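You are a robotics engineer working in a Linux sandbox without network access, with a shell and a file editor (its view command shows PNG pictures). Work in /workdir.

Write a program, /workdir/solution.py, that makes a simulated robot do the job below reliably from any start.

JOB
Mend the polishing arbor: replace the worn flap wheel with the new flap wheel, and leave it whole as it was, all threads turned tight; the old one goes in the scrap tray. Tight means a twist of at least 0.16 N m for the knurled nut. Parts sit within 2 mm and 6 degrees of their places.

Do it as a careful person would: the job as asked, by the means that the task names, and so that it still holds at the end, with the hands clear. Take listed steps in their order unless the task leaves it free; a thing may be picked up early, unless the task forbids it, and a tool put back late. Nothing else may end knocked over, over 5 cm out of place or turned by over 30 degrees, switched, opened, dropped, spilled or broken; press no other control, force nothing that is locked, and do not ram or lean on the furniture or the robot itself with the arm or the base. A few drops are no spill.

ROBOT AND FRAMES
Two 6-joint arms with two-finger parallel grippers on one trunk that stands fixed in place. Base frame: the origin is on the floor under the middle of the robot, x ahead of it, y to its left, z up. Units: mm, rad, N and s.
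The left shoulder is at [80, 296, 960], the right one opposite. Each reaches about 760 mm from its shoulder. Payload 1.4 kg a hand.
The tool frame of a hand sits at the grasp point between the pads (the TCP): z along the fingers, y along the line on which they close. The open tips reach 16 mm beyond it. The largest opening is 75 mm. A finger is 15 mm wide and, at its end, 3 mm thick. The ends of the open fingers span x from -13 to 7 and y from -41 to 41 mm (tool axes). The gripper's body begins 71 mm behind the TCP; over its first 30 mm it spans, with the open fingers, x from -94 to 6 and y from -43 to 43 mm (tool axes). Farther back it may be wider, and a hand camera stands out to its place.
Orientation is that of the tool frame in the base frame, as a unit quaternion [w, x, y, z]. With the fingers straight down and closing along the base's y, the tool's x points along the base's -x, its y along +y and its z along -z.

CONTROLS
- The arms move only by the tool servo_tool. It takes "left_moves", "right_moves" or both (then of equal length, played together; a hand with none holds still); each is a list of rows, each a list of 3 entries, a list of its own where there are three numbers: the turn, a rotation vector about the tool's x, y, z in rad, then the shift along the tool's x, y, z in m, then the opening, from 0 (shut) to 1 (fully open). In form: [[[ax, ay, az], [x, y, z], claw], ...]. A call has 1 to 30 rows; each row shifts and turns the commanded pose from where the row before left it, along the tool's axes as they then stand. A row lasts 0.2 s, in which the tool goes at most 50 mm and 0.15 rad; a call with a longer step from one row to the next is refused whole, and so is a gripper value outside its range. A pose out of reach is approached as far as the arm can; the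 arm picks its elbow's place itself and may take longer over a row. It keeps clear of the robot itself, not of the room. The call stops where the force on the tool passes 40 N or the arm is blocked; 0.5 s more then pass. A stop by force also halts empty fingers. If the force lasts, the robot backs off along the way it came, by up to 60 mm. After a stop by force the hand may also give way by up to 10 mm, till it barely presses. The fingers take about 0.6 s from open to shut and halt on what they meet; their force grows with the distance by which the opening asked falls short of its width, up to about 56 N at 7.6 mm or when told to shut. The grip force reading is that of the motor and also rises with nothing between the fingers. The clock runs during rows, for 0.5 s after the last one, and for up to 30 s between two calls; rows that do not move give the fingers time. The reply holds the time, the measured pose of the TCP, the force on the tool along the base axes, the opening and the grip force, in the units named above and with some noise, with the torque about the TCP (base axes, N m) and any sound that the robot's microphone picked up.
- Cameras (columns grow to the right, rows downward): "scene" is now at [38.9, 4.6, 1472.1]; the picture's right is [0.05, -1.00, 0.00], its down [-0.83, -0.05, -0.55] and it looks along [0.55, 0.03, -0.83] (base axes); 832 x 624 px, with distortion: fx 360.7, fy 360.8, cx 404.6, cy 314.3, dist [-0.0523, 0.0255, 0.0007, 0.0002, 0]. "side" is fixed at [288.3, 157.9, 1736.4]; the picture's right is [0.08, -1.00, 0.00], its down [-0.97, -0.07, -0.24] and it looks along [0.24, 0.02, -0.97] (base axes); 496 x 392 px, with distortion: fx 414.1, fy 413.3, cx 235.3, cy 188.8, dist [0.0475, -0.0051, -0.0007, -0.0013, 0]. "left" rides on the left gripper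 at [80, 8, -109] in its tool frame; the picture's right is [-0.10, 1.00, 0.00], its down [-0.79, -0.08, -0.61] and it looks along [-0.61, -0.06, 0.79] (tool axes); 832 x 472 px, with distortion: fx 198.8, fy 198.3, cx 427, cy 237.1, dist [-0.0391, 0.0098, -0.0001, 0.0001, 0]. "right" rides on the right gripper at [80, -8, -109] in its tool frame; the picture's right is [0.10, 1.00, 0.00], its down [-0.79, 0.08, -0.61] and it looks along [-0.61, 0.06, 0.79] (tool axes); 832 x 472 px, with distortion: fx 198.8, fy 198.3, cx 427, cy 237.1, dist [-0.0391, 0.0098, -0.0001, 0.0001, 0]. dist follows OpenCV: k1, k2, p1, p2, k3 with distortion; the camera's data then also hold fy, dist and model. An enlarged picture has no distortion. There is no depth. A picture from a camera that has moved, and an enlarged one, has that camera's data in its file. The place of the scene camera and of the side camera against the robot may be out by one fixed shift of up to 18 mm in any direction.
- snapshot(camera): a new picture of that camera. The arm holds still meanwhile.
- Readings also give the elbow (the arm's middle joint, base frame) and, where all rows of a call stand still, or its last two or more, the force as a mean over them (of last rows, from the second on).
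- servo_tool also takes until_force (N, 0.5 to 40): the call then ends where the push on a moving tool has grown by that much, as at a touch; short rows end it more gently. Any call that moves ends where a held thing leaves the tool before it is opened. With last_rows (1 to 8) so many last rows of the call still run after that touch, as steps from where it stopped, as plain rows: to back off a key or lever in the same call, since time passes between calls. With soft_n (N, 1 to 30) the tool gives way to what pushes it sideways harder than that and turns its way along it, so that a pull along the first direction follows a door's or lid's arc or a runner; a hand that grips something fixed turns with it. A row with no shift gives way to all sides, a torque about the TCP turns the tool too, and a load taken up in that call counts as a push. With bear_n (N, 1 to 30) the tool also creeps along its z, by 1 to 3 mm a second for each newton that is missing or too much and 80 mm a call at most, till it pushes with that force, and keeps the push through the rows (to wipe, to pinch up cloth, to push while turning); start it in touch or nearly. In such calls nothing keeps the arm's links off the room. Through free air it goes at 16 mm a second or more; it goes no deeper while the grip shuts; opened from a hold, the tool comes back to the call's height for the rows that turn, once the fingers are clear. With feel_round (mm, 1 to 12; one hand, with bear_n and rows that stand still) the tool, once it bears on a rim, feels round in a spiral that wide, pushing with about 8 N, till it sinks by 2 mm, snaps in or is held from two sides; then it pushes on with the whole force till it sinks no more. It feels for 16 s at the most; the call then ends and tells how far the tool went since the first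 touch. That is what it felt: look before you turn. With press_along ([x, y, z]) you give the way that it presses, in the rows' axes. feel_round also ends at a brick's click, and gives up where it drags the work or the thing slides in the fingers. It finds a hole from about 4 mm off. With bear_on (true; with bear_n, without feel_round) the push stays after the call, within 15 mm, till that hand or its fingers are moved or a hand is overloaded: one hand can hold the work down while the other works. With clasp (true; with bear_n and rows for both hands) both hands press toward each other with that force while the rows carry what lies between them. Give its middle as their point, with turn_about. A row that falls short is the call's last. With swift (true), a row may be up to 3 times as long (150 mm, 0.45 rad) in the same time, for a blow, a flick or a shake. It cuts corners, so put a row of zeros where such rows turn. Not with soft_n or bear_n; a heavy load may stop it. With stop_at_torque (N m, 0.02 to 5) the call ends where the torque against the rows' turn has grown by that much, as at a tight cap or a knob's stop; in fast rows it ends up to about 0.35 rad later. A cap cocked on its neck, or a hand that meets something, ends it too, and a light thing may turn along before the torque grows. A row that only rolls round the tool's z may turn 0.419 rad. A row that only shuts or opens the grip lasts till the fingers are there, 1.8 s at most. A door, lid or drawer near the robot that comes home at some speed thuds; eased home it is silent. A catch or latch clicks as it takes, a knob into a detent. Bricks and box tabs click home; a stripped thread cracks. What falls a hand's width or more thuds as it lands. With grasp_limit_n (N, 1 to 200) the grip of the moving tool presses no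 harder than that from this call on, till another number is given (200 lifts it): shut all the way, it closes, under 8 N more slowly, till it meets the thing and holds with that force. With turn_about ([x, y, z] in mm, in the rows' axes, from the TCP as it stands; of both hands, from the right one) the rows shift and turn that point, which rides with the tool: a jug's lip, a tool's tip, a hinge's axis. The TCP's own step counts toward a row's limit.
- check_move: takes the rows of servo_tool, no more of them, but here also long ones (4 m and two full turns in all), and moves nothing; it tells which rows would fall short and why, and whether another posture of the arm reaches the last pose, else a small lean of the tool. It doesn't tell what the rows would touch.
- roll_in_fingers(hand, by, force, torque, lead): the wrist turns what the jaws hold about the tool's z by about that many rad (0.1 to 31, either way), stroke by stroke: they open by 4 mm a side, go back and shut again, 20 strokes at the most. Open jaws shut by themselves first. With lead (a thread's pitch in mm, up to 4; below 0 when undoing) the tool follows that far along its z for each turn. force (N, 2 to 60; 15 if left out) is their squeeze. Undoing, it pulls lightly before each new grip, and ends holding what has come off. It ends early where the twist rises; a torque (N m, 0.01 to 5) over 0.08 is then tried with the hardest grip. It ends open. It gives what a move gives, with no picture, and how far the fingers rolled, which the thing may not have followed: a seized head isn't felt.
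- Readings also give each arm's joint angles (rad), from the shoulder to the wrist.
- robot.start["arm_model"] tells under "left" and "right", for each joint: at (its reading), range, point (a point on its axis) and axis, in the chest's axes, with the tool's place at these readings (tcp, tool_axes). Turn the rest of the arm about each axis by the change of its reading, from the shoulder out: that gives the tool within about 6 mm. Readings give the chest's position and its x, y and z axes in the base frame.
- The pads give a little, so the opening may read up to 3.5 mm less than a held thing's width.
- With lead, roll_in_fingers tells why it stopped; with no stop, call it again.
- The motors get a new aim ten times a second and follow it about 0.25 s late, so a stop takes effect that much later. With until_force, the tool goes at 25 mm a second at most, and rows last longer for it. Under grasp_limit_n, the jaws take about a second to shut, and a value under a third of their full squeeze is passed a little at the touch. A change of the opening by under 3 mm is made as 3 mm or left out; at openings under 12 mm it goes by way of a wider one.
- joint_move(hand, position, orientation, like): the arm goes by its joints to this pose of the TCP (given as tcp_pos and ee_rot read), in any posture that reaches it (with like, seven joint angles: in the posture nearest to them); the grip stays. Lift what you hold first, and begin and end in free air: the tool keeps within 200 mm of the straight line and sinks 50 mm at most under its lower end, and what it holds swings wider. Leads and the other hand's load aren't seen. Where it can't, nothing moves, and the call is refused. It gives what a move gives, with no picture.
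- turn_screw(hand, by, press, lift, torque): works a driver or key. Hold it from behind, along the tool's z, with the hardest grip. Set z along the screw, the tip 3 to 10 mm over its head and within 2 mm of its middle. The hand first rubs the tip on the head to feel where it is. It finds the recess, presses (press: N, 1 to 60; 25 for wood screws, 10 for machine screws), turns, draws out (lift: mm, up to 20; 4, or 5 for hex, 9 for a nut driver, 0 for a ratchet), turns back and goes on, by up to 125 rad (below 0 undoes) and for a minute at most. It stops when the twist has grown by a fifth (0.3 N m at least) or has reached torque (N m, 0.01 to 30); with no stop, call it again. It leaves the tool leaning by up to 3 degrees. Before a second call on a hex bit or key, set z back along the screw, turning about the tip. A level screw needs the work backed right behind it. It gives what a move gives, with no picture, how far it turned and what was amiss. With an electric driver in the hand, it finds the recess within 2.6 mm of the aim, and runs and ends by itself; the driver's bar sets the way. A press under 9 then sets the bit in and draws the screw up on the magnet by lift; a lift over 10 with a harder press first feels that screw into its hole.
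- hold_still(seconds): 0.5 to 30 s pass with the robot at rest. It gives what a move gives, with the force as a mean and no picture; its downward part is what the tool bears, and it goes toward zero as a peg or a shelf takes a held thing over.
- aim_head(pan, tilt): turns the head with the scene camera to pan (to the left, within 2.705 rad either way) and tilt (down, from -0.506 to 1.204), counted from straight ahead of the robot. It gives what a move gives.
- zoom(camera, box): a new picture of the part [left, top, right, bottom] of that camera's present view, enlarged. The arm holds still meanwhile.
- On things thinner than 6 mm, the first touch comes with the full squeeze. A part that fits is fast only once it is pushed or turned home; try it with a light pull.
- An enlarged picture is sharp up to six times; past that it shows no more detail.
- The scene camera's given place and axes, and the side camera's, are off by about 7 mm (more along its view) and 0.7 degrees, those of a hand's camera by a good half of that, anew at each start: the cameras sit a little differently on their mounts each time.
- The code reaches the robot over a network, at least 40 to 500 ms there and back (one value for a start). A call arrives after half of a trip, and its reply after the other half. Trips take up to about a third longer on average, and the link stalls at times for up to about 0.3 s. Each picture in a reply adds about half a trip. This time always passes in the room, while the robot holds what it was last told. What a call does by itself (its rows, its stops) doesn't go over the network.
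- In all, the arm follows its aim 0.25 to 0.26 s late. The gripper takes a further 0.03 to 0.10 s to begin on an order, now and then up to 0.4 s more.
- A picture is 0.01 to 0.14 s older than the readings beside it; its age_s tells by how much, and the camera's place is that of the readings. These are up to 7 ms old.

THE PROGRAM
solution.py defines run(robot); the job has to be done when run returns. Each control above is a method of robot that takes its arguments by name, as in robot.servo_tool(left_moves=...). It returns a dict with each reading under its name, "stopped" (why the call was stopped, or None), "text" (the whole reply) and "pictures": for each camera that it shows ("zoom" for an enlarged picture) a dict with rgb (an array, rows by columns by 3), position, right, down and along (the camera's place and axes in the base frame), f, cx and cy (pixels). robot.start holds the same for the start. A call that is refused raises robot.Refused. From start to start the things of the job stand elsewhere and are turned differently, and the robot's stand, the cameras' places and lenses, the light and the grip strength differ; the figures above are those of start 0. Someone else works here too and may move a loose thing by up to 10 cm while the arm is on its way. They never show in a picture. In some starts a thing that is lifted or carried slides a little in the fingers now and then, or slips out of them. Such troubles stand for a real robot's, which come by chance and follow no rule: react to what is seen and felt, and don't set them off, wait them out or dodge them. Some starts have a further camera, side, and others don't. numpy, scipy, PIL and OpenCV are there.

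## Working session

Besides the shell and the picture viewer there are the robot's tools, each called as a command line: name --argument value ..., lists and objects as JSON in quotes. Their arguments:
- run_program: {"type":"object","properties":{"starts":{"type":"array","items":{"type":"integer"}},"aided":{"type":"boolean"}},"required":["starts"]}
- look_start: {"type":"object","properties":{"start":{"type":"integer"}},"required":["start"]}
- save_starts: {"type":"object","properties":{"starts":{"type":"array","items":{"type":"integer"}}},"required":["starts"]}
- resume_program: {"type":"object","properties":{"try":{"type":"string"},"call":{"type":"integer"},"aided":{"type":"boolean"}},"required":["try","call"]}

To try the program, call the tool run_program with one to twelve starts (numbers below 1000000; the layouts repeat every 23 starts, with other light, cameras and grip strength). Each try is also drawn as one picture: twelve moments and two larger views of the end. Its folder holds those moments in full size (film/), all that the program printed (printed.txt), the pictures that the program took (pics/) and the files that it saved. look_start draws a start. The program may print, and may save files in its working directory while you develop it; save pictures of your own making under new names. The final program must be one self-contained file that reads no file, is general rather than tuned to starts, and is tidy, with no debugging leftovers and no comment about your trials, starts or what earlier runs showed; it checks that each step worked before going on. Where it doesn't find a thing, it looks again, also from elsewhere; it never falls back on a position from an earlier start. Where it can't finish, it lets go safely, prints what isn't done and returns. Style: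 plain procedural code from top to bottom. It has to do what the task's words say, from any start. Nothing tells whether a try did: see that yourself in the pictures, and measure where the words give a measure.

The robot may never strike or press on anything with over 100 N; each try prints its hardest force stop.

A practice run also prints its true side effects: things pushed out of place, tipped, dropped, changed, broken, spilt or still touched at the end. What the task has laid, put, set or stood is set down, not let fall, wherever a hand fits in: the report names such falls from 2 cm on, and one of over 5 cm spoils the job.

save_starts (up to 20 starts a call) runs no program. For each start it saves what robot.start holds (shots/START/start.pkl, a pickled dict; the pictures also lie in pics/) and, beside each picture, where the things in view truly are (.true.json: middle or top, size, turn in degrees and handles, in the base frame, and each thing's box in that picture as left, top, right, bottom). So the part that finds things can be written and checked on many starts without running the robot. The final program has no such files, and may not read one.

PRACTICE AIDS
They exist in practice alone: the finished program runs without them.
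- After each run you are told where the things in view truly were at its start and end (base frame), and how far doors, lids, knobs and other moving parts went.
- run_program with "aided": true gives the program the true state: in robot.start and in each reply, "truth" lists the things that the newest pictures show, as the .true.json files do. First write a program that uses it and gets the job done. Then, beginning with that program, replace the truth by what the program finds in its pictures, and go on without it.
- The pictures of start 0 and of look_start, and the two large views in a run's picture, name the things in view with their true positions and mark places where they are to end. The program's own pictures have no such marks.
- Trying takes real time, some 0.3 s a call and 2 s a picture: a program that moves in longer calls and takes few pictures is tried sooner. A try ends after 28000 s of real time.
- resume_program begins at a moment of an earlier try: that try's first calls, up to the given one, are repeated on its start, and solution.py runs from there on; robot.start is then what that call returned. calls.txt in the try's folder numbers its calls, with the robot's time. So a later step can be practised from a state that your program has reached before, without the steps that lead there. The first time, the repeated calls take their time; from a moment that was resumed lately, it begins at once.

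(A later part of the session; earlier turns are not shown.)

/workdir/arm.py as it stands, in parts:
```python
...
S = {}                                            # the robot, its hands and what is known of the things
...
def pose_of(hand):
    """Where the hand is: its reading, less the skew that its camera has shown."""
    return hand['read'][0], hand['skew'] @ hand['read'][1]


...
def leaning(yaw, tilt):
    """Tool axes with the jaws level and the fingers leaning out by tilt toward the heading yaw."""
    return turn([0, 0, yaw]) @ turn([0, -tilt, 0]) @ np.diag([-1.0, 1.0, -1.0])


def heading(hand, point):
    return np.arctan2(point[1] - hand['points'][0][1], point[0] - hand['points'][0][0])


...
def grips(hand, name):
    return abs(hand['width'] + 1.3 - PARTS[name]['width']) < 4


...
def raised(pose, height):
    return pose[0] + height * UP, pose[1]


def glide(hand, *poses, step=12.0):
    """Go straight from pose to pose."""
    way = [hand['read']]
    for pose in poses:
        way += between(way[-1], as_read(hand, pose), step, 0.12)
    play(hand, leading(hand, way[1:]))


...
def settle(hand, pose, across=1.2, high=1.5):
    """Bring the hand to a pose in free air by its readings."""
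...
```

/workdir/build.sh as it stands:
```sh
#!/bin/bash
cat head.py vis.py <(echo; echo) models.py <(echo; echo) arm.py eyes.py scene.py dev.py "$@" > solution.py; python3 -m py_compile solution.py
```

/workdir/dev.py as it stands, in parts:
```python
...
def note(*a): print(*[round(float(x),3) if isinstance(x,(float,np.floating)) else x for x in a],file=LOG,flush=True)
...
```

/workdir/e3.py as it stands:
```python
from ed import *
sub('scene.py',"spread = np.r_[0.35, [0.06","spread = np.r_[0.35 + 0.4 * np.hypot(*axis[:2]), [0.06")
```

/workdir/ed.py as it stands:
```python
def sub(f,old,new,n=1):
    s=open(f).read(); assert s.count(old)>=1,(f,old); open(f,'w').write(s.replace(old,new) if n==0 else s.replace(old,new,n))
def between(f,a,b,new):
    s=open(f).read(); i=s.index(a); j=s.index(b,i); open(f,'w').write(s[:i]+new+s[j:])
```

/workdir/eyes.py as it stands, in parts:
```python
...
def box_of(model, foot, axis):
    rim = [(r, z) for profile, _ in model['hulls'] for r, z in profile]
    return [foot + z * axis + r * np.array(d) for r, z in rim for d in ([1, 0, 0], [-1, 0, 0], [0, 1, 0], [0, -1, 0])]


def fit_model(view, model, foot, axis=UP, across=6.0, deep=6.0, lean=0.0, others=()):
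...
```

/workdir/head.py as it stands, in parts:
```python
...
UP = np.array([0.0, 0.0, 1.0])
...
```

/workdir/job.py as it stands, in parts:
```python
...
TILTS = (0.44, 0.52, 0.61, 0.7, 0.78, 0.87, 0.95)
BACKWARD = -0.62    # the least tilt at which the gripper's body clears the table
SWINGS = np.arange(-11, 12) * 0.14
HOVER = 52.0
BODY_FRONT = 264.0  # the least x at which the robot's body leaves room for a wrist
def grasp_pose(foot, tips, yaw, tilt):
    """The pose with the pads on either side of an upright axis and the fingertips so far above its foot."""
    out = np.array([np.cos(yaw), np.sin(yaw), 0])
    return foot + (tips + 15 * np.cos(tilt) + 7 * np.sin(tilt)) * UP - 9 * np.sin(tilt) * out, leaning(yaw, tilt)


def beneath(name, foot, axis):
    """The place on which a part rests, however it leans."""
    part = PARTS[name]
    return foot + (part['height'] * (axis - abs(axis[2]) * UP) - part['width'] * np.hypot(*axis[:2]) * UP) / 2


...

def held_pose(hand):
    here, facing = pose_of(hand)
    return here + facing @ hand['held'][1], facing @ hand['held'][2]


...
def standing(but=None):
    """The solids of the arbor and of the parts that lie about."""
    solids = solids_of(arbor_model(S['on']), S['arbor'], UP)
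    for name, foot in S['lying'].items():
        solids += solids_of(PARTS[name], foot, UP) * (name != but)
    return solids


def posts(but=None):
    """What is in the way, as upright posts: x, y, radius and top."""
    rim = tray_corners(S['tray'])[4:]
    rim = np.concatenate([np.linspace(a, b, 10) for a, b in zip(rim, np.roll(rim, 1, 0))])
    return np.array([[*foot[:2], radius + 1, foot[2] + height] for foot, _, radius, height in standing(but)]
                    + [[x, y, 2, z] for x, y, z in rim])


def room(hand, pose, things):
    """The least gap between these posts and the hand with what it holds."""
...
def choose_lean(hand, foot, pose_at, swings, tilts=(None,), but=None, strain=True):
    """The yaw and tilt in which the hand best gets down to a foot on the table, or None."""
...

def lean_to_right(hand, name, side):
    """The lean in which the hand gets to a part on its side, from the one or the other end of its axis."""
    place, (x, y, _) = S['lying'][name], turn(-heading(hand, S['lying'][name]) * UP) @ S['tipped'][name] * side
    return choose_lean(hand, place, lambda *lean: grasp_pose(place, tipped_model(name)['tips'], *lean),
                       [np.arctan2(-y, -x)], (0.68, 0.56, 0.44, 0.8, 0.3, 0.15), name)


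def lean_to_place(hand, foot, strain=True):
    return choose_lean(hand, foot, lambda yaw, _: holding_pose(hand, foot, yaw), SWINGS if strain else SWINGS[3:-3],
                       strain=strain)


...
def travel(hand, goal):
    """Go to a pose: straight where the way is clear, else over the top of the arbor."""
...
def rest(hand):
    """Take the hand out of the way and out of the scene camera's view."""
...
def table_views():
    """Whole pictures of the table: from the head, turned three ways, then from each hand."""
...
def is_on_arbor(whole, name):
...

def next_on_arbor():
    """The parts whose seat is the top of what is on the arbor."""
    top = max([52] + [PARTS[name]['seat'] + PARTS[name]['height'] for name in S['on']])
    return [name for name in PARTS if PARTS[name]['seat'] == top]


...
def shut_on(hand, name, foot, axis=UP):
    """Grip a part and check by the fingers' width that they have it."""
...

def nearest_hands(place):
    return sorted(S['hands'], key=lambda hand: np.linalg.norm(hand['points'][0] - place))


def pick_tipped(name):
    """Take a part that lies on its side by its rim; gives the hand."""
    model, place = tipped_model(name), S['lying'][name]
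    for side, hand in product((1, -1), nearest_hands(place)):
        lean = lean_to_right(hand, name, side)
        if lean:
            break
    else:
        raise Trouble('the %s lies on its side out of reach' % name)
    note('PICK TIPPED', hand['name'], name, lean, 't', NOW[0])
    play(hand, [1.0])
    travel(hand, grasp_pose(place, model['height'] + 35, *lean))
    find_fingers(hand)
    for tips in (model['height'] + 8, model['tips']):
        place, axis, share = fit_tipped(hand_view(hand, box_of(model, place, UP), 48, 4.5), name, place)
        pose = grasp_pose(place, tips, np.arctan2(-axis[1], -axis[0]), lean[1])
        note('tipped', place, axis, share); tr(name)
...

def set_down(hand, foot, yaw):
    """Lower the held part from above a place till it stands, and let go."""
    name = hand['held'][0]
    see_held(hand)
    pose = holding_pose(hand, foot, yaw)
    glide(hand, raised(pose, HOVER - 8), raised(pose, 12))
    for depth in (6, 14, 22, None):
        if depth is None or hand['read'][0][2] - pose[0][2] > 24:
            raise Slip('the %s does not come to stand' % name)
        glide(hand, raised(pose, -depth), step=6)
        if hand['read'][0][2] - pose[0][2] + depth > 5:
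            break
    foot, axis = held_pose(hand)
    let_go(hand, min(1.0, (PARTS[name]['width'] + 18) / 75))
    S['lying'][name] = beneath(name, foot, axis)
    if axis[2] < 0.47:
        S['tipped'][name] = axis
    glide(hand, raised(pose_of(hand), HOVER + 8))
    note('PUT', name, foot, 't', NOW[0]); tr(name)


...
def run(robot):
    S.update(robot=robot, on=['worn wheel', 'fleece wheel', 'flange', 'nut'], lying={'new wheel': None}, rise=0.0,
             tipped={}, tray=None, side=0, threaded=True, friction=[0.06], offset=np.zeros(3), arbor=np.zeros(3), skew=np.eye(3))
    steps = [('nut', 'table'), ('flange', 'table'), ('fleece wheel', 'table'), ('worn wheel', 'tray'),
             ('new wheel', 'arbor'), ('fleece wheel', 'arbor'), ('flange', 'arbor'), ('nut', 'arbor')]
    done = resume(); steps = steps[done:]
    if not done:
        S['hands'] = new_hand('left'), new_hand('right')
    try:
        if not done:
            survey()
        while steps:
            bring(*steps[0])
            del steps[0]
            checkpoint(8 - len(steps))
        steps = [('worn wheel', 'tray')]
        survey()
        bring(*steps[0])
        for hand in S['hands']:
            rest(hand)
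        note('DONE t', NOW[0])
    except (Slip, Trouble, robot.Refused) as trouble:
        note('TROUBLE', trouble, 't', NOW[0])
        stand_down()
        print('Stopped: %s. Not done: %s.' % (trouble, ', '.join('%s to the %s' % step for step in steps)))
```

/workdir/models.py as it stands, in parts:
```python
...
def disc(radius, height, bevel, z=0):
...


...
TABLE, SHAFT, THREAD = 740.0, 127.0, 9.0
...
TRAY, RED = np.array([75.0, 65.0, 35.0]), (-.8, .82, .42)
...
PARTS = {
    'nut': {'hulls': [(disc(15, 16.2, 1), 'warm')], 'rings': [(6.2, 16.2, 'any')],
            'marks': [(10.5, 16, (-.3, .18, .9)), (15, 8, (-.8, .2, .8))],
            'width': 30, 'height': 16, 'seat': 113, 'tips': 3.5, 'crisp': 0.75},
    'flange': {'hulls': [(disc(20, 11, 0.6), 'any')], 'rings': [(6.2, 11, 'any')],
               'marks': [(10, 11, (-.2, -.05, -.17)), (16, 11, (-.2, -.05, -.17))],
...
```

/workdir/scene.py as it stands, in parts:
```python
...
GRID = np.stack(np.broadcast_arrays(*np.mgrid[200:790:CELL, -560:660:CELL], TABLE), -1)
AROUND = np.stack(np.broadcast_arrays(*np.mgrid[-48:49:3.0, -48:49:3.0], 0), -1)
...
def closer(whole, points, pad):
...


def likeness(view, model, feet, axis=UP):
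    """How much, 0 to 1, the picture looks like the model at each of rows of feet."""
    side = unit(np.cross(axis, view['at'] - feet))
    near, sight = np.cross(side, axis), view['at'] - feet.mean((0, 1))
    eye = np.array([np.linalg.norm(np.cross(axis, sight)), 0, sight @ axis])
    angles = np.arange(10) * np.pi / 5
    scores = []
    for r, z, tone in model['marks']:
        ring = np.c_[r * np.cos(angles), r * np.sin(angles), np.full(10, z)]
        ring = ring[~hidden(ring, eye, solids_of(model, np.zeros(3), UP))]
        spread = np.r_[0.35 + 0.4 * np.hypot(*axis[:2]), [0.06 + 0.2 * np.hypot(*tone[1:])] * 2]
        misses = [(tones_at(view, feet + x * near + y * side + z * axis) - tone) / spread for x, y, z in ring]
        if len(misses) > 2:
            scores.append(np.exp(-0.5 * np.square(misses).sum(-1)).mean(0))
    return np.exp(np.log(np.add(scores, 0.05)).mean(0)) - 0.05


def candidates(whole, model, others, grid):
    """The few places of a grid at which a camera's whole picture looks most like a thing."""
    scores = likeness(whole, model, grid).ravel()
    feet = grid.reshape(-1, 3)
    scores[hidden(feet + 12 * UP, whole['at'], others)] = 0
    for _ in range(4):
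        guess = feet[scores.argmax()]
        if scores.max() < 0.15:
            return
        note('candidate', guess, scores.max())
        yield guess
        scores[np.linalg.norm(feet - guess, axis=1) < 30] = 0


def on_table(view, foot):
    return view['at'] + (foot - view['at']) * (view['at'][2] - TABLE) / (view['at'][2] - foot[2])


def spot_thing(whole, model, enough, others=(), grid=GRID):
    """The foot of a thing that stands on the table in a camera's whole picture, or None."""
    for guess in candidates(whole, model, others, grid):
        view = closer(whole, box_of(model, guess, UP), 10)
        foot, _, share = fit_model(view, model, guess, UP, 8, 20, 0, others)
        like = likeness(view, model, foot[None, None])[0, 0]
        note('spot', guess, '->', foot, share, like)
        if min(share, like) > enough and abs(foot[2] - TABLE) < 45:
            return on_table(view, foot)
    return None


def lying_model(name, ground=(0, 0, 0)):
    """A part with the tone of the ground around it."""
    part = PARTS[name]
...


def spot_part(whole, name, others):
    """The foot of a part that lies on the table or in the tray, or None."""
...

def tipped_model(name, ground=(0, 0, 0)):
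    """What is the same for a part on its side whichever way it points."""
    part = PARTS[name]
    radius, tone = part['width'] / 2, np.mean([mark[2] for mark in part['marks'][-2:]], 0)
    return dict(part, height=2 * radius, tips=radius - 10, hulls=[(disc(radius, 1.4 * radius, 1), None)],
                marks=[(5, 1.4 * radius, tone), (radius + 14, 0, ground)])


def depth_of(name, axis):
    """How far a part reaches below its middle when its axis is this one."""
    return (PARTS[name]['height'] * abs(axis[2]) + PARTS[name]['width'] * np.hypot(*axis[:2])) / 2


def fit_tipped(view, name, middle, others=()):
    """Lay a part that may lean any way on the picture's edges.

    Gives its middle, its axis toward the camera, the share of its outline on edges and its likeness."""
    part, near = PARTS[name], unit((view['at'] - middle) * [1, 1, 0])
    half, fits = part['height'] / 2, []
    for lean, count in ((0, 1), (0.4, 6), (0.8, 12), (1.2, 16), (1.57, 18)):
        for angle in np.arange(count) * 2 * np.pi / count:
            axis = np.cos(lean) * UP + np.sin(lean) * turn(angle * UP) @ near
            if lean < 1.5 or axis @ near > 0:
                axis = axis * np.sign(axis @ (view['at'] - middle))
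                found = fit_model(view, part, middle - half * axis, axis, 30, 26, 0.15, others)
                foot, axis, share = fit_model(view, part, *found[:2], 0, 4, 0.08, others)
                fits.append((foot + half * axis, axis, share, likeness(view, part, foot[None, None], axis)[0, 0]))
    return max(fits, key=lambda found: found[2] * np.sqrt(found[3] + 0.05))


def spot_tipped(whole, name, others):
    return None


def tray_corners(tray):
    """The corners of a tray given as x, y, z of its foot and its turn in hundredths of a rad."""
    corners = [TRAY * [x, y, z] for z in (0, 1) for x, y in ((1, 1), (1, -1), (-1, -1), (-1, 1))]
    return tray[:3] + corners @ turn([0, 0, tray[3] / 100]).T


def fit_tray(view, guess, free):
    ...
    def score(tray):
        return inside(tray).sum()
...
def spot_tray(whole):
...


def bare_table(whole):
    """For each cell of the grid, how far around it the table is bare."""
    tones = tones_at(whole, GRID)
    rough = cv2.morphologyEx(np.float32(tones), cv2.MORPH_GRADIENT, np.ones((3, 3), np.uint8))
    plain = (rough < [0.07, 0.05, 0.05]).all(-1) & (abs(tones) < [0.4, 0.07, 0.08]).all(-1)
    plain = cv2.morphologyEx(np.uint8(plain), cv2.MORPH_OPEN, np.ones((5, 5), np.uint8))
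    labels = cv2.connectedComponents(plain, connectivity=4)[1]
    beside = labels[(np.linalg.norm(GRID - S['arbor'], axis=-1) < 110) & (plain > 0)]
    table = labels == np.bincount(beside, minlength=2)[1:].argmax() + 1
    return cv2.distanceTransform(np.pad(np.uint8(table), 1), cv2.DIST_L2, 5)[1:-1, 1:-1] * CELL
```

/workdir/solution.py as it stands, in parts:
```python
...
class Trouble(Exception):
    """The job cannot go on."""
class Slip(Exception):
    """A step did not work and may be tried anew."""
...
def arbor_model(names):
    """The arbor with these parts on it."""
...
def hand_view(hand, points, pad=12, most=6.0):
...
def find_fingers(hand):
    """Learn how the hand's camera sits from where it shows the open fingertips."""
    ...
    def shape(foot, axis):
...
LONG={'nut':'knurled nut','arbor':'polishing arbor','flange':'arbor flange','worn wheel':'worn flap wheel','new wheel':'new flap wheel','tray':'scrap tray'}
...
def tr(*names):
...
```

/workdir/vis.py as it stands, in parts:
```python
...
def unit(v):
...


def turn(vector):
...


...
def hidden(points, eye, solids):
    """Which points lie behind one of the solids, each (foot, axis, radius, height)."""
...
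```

View /workdir/v/a.png

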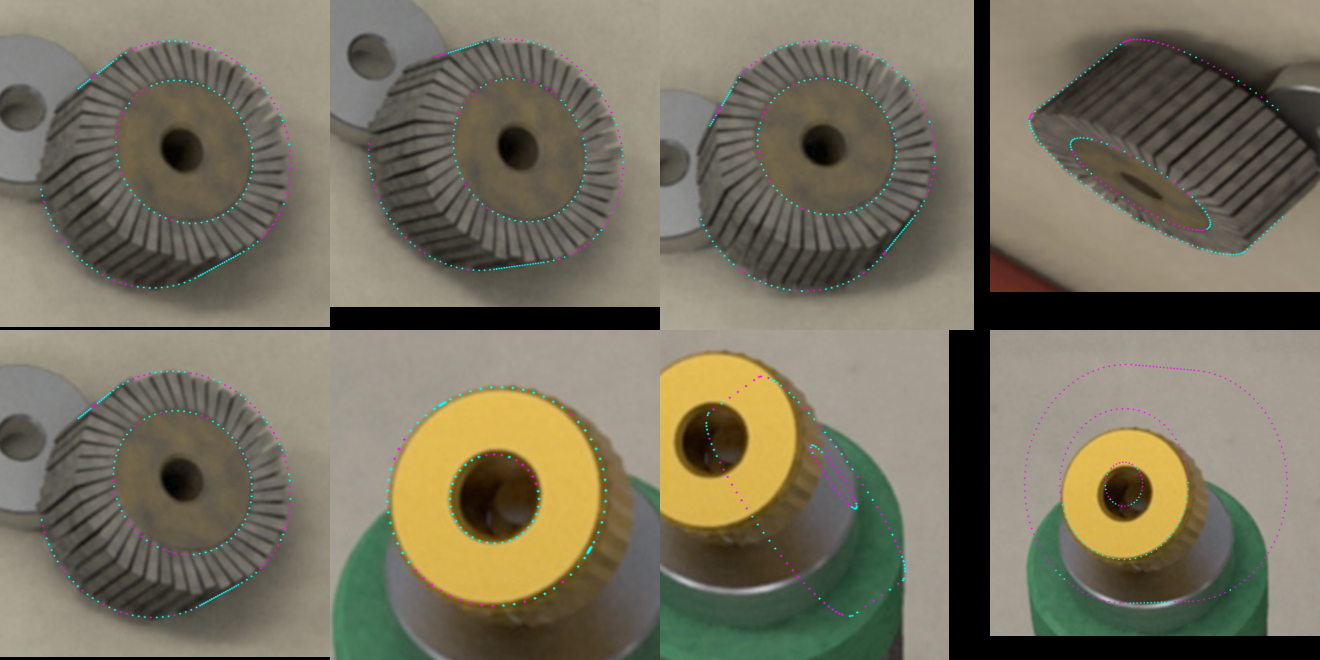

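```bash
cd /workdir && cat > e4.py <<'EOF'
from ed import *
sub('scene.py',"    return np.exp(np.log(np.add(scores, 0.05)).mean(0)) - 0.05","    return np.exp(np.log(np.add(scores or [0 * feet[..., 0]], 0.05)).mean(0)) - 0.05")
between('scene.py','def tipped_model(','def tray_corners(','''def tipped_model(name, ground=(0, 0, 0)):
    """What is the same for a part on its side whichever way it points."""
    radius, tone = PARTS[name]['width'] / 2, np.mean([mark[2] for mark in PARTS[name]['marks'][-2:]], 0)
    return {'hulls': [(disc(radius, 1.4 * radius, 1), None)],
            'marks': [(5, 1.4 * radius, tone), (radius + 14, 0, ground)]}


def depth_of(name, axis):
    """How far a part with this axis reaches below its middle."""
    return (PARTS[name]['height'] * abs(axis[2]) + PARTS[name]['width'] * np.hypot(*axis[:2])) / 2


def fit_tipped(view, name, guess):
    """Lay a part that may lean any way on the picture's edges; gives its middle, its upward axis and the share."""
    part, near = PARTS[name], unit((view['at'] - guess) * [1, 1, 0])
    half, fits = part['height'] / 2, []
    for lean, count, span in ((0, 1, 2), (0.4, 6, 2), (0.8, 12, 2), (1.2, 16, 2), (1.57, 9, 1)):
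        for angle in ((np.arange(count) + 0.5) / count - 0.5) * span * np.pi:
            middle, axis = guess, np.cos(lean) * UP + np.sin(lean) * turn(angle * UP) @ near
            for freedom in ((30, 26, 0.15), (0, 4, 0.08)):
                axis = facing_axis(view, middle, axis)
                foot, axis, share = fit_model(view, part, middle - half * axis, axis, *freedom)
                middle = foot + half * axis
            fits.append((middle, axis if axis[2] > 0 else -axis, share))
    return max(fits, key=lambda found: found[2])


def facing_axis(view, middle, axis):
    return axis if axis @ (view['at'] - middle) > 0 else -axis


def spot_near(whole, name, guess):
    """The middle and the axis of a part that leans any way with its middle near a guess, or None."""
    part = PARTS[name]
    view = closer(whole, guess + np.array(list(product((-0.5, 0.5), repeat=3))) * part['width'], 10)
    middle, axis, share = fit_tipped(view, name, guess)
    front = facing_axis(view, middle, axis)
    like = likeness(view, part, (middle - part['height'] / 2 * front)[None, None], front)[0, 0]
    note('spot tipped', guess, '->', middle, axis, share, like)
    return (middle, axis) if share > 0.7 * part['crisp'] and like > 0.25 and share * like > 0.2 else None


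def spot_tipped(whole, name, others):
    """The place and the axis of a part that leans or lies on its side, on the table or in the tray, or None."""
    tray = S['tray'][:3] + 1.5 * AROUND
    guesses = [guess for model, grid in ((tipped_model(name), GRID), (lying_model(name), GRID),
                                         (tipped_model(name, RED), tray))
               for guess in candidates(whole, model, others, grid)]
    for _, *guess in sorted(guesses, reverse=True)[:8]:
        found = spot_near(whole, name, guess + 0.4 * PARTS[name]['width'] * UP)
        if found and not hidden(found[0][None], whole['at'], others)[0]:
            return on_table(whole, found[0] - depth_of(name, found[1]) * UP), found[1]
    return None


def spot_on_tip(whole, name):
    """The place and the axis of a part that hangs askew on the tip of the shaft, or None."""
    tip = S['arbor'] + (SHAFT - 4 + PARTS[name]['height'] / 2) * UP
    found = spot_near(whole, name, tip)
    if found and np.linalg.norm(np.cross(found[0] - tip, unit(tip - whole['at']))) < 12:
        return tip - depth_of(name, found[1]) * UP, found[1]
    return None


''')
between('scene.py','def candidates(','def on_table(','''def candidates(whole, model, others, grid):
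    """The few places of a grid at which a camera's whole picture looks most like a thing, each after its score."""
    scores = likeness(whole, model, grid).ravel()
    feet = grid.reshape(-1, 3)
    scores[hidden(feet + 12 * UP, whole['at'], others)] = 0
    for _ in range(4):
        guess = feet[scores.argmax()]
        if scores.max() < 0.15:
            return
        note('candidate', guess, scores.max())
        yield scores.max(), *guess
        scores[np.linalg.norm(feet - guess, axis=1) < 30] = 0


''')
sub('scene.py',"""    for guess in candidates(whole, model, others, grid):
        view = closer(whole, box_of(model, guess, UP), 10)
        foot, _, share""","""    for _, *guess in candidates(whole, model, others, grid):
        view = closer(whole, box_of(model, guess, UP), 10)
        foot, _, share""")
EOF
python3 e4.py; grep -n "tipped\|beneath\|holding_pose" job.py
```

```text
21:def beneath(name, foot, axis):
27:def holding_pose(hand, place, yaw):
33:    return place - beneath(name, rot @ foot, rot @ axis), rot
69:        beside, above = gaps(beneath(name, pose[0] + pose[1] @ foot, pose[1] @ axis)[None])
103:    place, (x, y, _) = S['lying'][name], turn(-heading(hand, S['lying'][name]) * UP) @ S['tipped'][name] * side
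104:    return choose_lean(hand, place, lambda *lean: grasp_pose(place, tipped_model(name)['tips'], *lean),
109:    return choose_lean(hand, foot, lambda yaw, _: holding_pose(hand, foot, yaw), SWINGS if strain else SWINGS[3:-3],
180:def look_for(whole, name, lost, tipped):
185:    elif tipped and S['tray'] is not None:
186:        found = spot_tipped(whole, name, standing())
188:            S['lying'][name], S['tipped'][name] = found
208:    S['lying'], S['tipped'], mapped = {}, {}, False
209:    for tipped, whole in ((tipped, whole) for tipped in (False, True) for whole in table_views()):
225:            if look_for(whole, name, name == lost, tipped):
228:            note('SURVEY', S['arbor'], S['tray'], S['lying'], S['tipped'], S['on'], 'offset', S['offset'], 't', NOW[0])
353:def pick_tipped(name):
355:    model, place = tipped_model(name), S['lying'][name]
367:        place, axis, share = fit_tipped(hand_view(hand, box_of(model, place, UP), 48, 4.5), name, place)
369:        note('tipped', place, axis, share); tr(name)
374:    del S['lying'][name], S['tipped'][name]
383:    pose = holding_pose(hand, foot, yaw)
393:    S['lying'][name] = beneath(name, foot, axis)
395:        S['tipped'][name] = axis
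420:    travel(hand, holding_pose(hand, spot + HOVER * UP, yaw))
443:        travel(hand, holding_pose(hand, floor + (HOVER + 8) * UP, lean[0]))
538:        return holding_pose(hand, S['arbor'] + height * UP + nudge, S['yaw'] + S['side'])
712:    return name in S['lying'] and (in_tray(S['lying'][name]) if goal == 'tray' else name not in S['tipped'])
728:            if name in S['tipped']:
729:                park(pick_tipped(name), taker, least)
754:             tipped={}, tray=None, side=0, threaded=True, friction=[0.06], offset=np.zeros(3), arbor=np.zeros(3), skew=np.eye(3))
```

```bash
cd /workdir && cat > e5.py <<'EOF'
from ed import *
sub('scene.py',"yield scores.max(), *guess","yield scores.max(), guess")
sub('scene.py',"for _, *guess in candidates(","for _, guess in candidates(")
sub('scene.py',"for _, *guess in sorted(guesses, reverse=True)[:8]:","for _, guess in sorted(guesses, key=lambda scored: -scored[0]):")
sub('scene.py',"""    feet = grid.reshape(-1, 3)
    scores[hidden""","""    if grid is GRID:
        scores *= np.where(binary_fill_holes(S['bare'] > 0), 1, 0.6).ravel()
    feet = grid.reshape(-1, 3)
    scores[hidden""")
sub('scene.py',"""def spot_near(whole, name, guess):""","""def cube(name, middle):
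    return middle + PARTS[name]['width'] * np.array(list(product((-0.5, 0.5), repeat=3)))


def spot_near(whole, name, guess):""")
sub('scene.py',"""    part = PARTS[name]
    view = closer(whole, guess + np.array(list(product((-0.5, 0.5), repeat=3))) * part['width'], 10)
""","""    part, view = PARTS[name], closer(whole, cube(name, guess), 10)
""")
sub('arm.py',"return abs(hand['width'] + 1.3 - PARTS[name]['width']) < 4","return -5.3 < hand['width'] - PARTS[name]['width'] < 7")
sub('job.py',"""BACKWARD = -0.62    # the least tilt at which the gripper's body clears the table
""","""BACKWARD = -0.62    # the least tilt at which the gripper's body clears the table
FORWARD = 0.87      # the greatest tilt at which the camera does
""")
between('job.py','def beneath(','def held_pose(','''def beneath(name, foot, axis):
    """The place on which a part rests, however it leans."""
    return foot + PARTS[name]['height'] / 2 * axis - depth_of(name, axis) * UP


def holding_pose(hand, place, yaw, most=FORWARD):
    """The pose that has the held part on a place, upright or as nearly so as the hand can lean."""
    name, foot, axis = hand['held']
    tilt = np.arctan2(-axis[0], -axis[2])
    rot = leaning(yaw, tilt)
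    rot = turn(np.cross(rot @ axis, UP)) @ rot @ turn([0, tilt - np.clip(tilt, BACKWARD, most), 0])
    return place - beneath(name, rot @ foot, rot @ axis), rot


def tipped_pose(name, yaw, tilt):
    """The pose with the pads on either side of a part that leans or lies on its side."""
    tips = max(depth_of(name, S['tipped'][name]) - 9, PARTS[name]['tips'])
    return grasp_pose(S['lying'][name], tips, yaw, tilt)


''')
sub('job.py',"S['arbor'] + height * UP + nudge, S['yaw'] + S['side'])","S['arbor'] + height * UP + nudge, S['yaw'] + S['side'], np.pi)")
between('job.py','def lean_to_right(','def lean_to_place(','''def nearest_hands(place):
    return sorted(S['hands'], key=lambda hand: np.linalg.norm(hand['points'][0] - place))


def lean_to_right(name):
    """The hand and the lean for a part that does not stand: its rim square to the jaws, its top in view."""
    place, axis = S['lying'][name], S['tipped'][name]
    tilts = (0.68, 0.56, 0.44, 0.8, 0.3, 0.15) if abs(axis[2]) < 0.6 else (0.44, 0.3, 0.56, 0.15, 0.68, 0.8)
    swings = np.arange(-15, 16) * 0.14
    for askew, side, hand in product((0.08, 0.25, 0.55), (1, -1), nearest_hands(place)):
        x, y, z = turn(-np.outer(heading(hand, place) + swings, UP)).dot(side * axis).T
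        lean = choose_lean(hand, place, lambda *lean: tipped_pose(name, *lean),
                           swings[(abs(y) < askew) & (x < 0.5 * z)], tilts, name)
        if lean:
            S['tipped'][name] = side * axis
            return hand, lean
    raise Trouble('the %s has tipped over out of reach' % name)


''')
between('job.py','def nearest_hands(place):\n    return sorted(S[\'hands\'], key=lambda hand: np.linalg.norm(hand[\'points\'][0] - place))\n\n\ndef pick_tipped','def set_down(','''def pick_tipped(name):
    """Take a part that leans or lies on its side by its rim; gives the hand."""
    for above in (35, 8):
        hand, lean = lean_to_right(name)
        note('PICK TIPPED', hand['name'], name, lean, 't', NOW[0])
        place, depth = S['lying'][name], depth_of(name, S['tipped'][name])
        play(hand, [1.0])
        travel(hand, grasp_pose(place, 2 * depth + above, *lean))
        find_fingers(hand)
        guess = place + depth * UP
        middle, axis, share = fit_tipped(hand_view(hand, cube(name, guess), 40, 4.5), name, guess)
        note('tipped', middle, axis, share); tr(name)
        if share < 0.65 * PARTS[name]['crisp'] or abs(middle[2] - guess[2]) > 30:
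            raise Slip('the %s does not lie as it seemed' % name)
        axis = axis if axis @ S['tipped'][name] > 0 else -axis
        S['lying'][name], S['tipped'][name] = middle - depth_of(name, axis) * UP, axis
    if room(hand, tipped_pose(name, *lean), posts(name)) < 0:
        raise Slip('the %s does not lie as it seemed' % name)
    settle(hand, tipped_pose(name, *lean), 2)
    shut_on(hand, name, middle - PARTS[name]['height'] / 2 * axis, axis)
    del S['lying'][name], S['tipped'][name]
    glide(hand, raised(pose_of(hand), HOVER))
    return hand


''')
between('job.py','def look_for(','def next_on_arbor(','''def look_on_shaft(whole, name):
    """Note where a whole picture shows a part on the arbor: on its seat or askew on the tip."""
    seated = is_on_arbor(whole, name)
    askew = None if seated and name == 'nut' else spot_on_tip(whole, name)
    if askew and not (name == 'nut' and S['threaded']):
        S['lying'][name], S['tipped'][name] = askew
    elif seated or askew:
        S['on'].append(name)
    return bool(seated or askew)


def look_for(whole, name, tipped):
    """Note where a whole picture shows the tray or a part; False if it does not."""
    if name == 'tray':
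        found = spot_tray(whole)
        S['tray'] = S['tray'] if found is None else found
    elif tipped and S['tray'] is not None:
        found = spot_tipped(whole, name, standing(name))
        if found is not None:
            S['lying'][name], S['tipped'][name] = found
    else:
        found = spot_part(whole, name, standing(name))
        if found is not None:
            S['lying'][name] = found
        elif name not in S['lying'] and name in next_on_arbor():
            return look_on_shaft(whole, name)
    return found is not None


def look_for_arbor(whole, lost, trusted):
    """Note where a whole picture shows the arbor, on which a lost part may be; False if it does not."""
    for names in [S['on']] + [S['on'] + [lost]] * (lost in next_on_arbor()):
        foot = spot_thing(whole, arbor_model(names), 0.33)
        if foot is not None:
            off = (S['arbor'] - foot) * [1, 1, 0]
            if trusted and whole['camera'] == 'scene' and np.linalg.norm(S['offset'] + off) < 45:
                S['offset'], whole['at'], foot = S['offset'] + off, whole['at'] + off, foot + off
            S['arbor'], S['bare'] = foot, bare_table(whole, foot)
            return True
    return False


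def survey(lost=None, trusted=False):
    """Find the arbor, the tray, the loose parts, one that is lost, and the bare table.

    With trusted, the hand has just seen the arbor, which tells how far off the scene camera is."""
    for hand in S['hands']:
        rest(hand)
    S['on'], S['tipped'] = [name for name in S['on'] if name != lost], {}
    S['lying'].pop(lost, None)
    missing = ['arbor', 'tray', *S['lying']] + [lost] * bool(lost)
    for tipped in (False, True):
        for whole in table_views():
            if 'arbor' not in missing or look_for_arbor(whole, lost, trusted):
                missing = [name for name in missing if name != 'arbor' and not look_for(whole, name, tipped)]
            if not missing:
                break
        # A part that something covers is looked for again when its turn comes.
        missing = [name for name in missing if name not in S['lying']]
        if not missing:
            note('SURVEY', S['arbor'], S['tray'], S['lying'], S['tipped'], S['on'], 'offset', S['offset'], 't', NOW[0])
            return
    raise Trouble('not found: ' + ', '.join(missing))


''')
sub('scene.py','def bare_table(whole):','def bare_table(whole, arbor):')
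sub('scene.py',"np.linalg.norm(GRID - S['arbor'], axis=-1) < 110","np.linalg.norm(GRID - arbor, axis=-1) < 110")
sub('job.py',"lying={'new wheel': None}, rise=0.0,","lying={}, rise=0.0, bare=np.ones(GRID.shape[:2]),")
sub('job.py',"""        if not done:
            survey()""","""        if not done:
            survey('new wheel')""")
sub('job.py',"""        survey()
        bring(*steps[0])""","""        survey('worn wheel')
        bring(*steps[0])""")
EOF
python3 e5.py && cat > exp10.py <<'EOF'

_play,_bring,_survey=play,bring,survey; DROP={'n':1e9}
def play(hand,aims):
    if hand['held'] and not any(np.isscalar(a) for a in aims):
        steps=[np.linalg.norm(b[0]-a[0])>3.5 for a,b in zip(aims,aims[1:])]
        for k,s in enumerate(steps):
            DROP['n']-=s
            if DROP['n']<=0 or (DROP.get('tip') and np.linalg.norm((held_pose(hand)[0]-S['arbor']-(SHAFT+10)*UP))<13):
                DROP.update(n=1e9,tip=False); _play(hand,aims[:k+1]); note('DROP',hand['held'][0],held_pose(hand)[0],'arbor',S['arbor']); hand['held']=None; _play(hand,[1.0]); DROP['just']=1
                raise Slip('forced')
    _play(hand,aims)
def bring(name,goal):
    r=DROP.setdefault('rng',np.random.default_rng(int(abs(S['robot'].start['left_tcp_pos'][0])*10+abs(S['arbor'][1])*100)))
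    u=r.random(); DROP.update(n=r.uniform(4,34) if u<0.55 else 1e9,tip=u>0.7)
    _bring(name,goal)
def survey(lost=None,trusted=False):
    try: _survey(lost,trusted)
    finally:
        if DROP.pop('just',0):
            r=S['robot'].snapshot(camera='scene'); TRUTH.update({t['name']:t for t in r.get('truth',[]) if 'centre' in t})
            t=TRUTH.get(LONG.get(lost,lost)); note('LANDED',lost,t and (np.round(t['centre']),t['tilt']),'found','on' if lost in S['on'] else (S['lying'].get(lost),S['tipped'].get(lost)))
EOF
./build.sh job.py exp10.py && grep -n "def survey" -A26 solution.py | head -40; python3 -m pyflakes solution.py 2>&1 | head
```

```text
1007:def survey(lost=None, trusted=False):
1008-    """Find the arbor, the tray, the loose parts, one that is lost, and the bare table.
1009-
1010-    With trusted, the hand has just seen the arbor, which tells how far off the scene camera is."""
1011-    for hand in S['hands']:
1012-        rest(hand)
1013-    S['on'], S['tipped'] = [name for name in S['on'] if name != lost], {}
1014-    S['lying'].pop(lost, None)
1015-    missing = ['arbor', 'tray', *S['lying']] + [lost] * bool(lost)
1016-    for tipped in (False, True):
1017-        for whole in table_views():
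1018-            if 'arbor' not in missing or look_for_arbor(whole, lost, trusted):
1019-                missing = [name for name in missing if name != 'arbor' and not look_for(whole, name, tipped)]
1020-            if not missing:
1021-                break
1022-        # A part that something covers is looked for again when its turn comes.
1023-        missing = [name for name in missing if name not in S['lying']]
1024-        if not missing:
1025-            note('SURVEY', S['arbor'], S['tray'], S['lying'], S['tipped'], S['on'], 'offset', S['offset'], 't', NOW[0])
1026-            return
1027-    raise Trouble('not found: ' + ', '.join(missing))
1028-
1029-
1030-def next_on_arbor():
1031-    """The parts whose seat is the top of what is on the arbor."""
1032-    top = max([52] + [PARTS[name]['seat'] + PARTS[name]['height'] for name in S['on']])
1033-    return [name for name in PARTS if PARTS[name]['seat'] == top]
--
1584:def survey(lost=None,trusted=False):
1585-    try: _survey(lost,trusted)
1586-    finally:
1587-        if DROP.pop('just',0):
1588-            r=S['robot'].snapshot(camera='scene'); TRUTH.update({t['name']:t for t in r.get('truth',[]) if 'centre' in t})
1589-            t=TRUTH.get(LONG.get(lost,lost)); note('LANDED',lost,t and (np.round(t['centre']),t['tilt']),'found','on' if lost in S['on'] else (S['lying'].get(lost),S['tipped'].get(lost)))
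python3.13: No module named pyflakes
```

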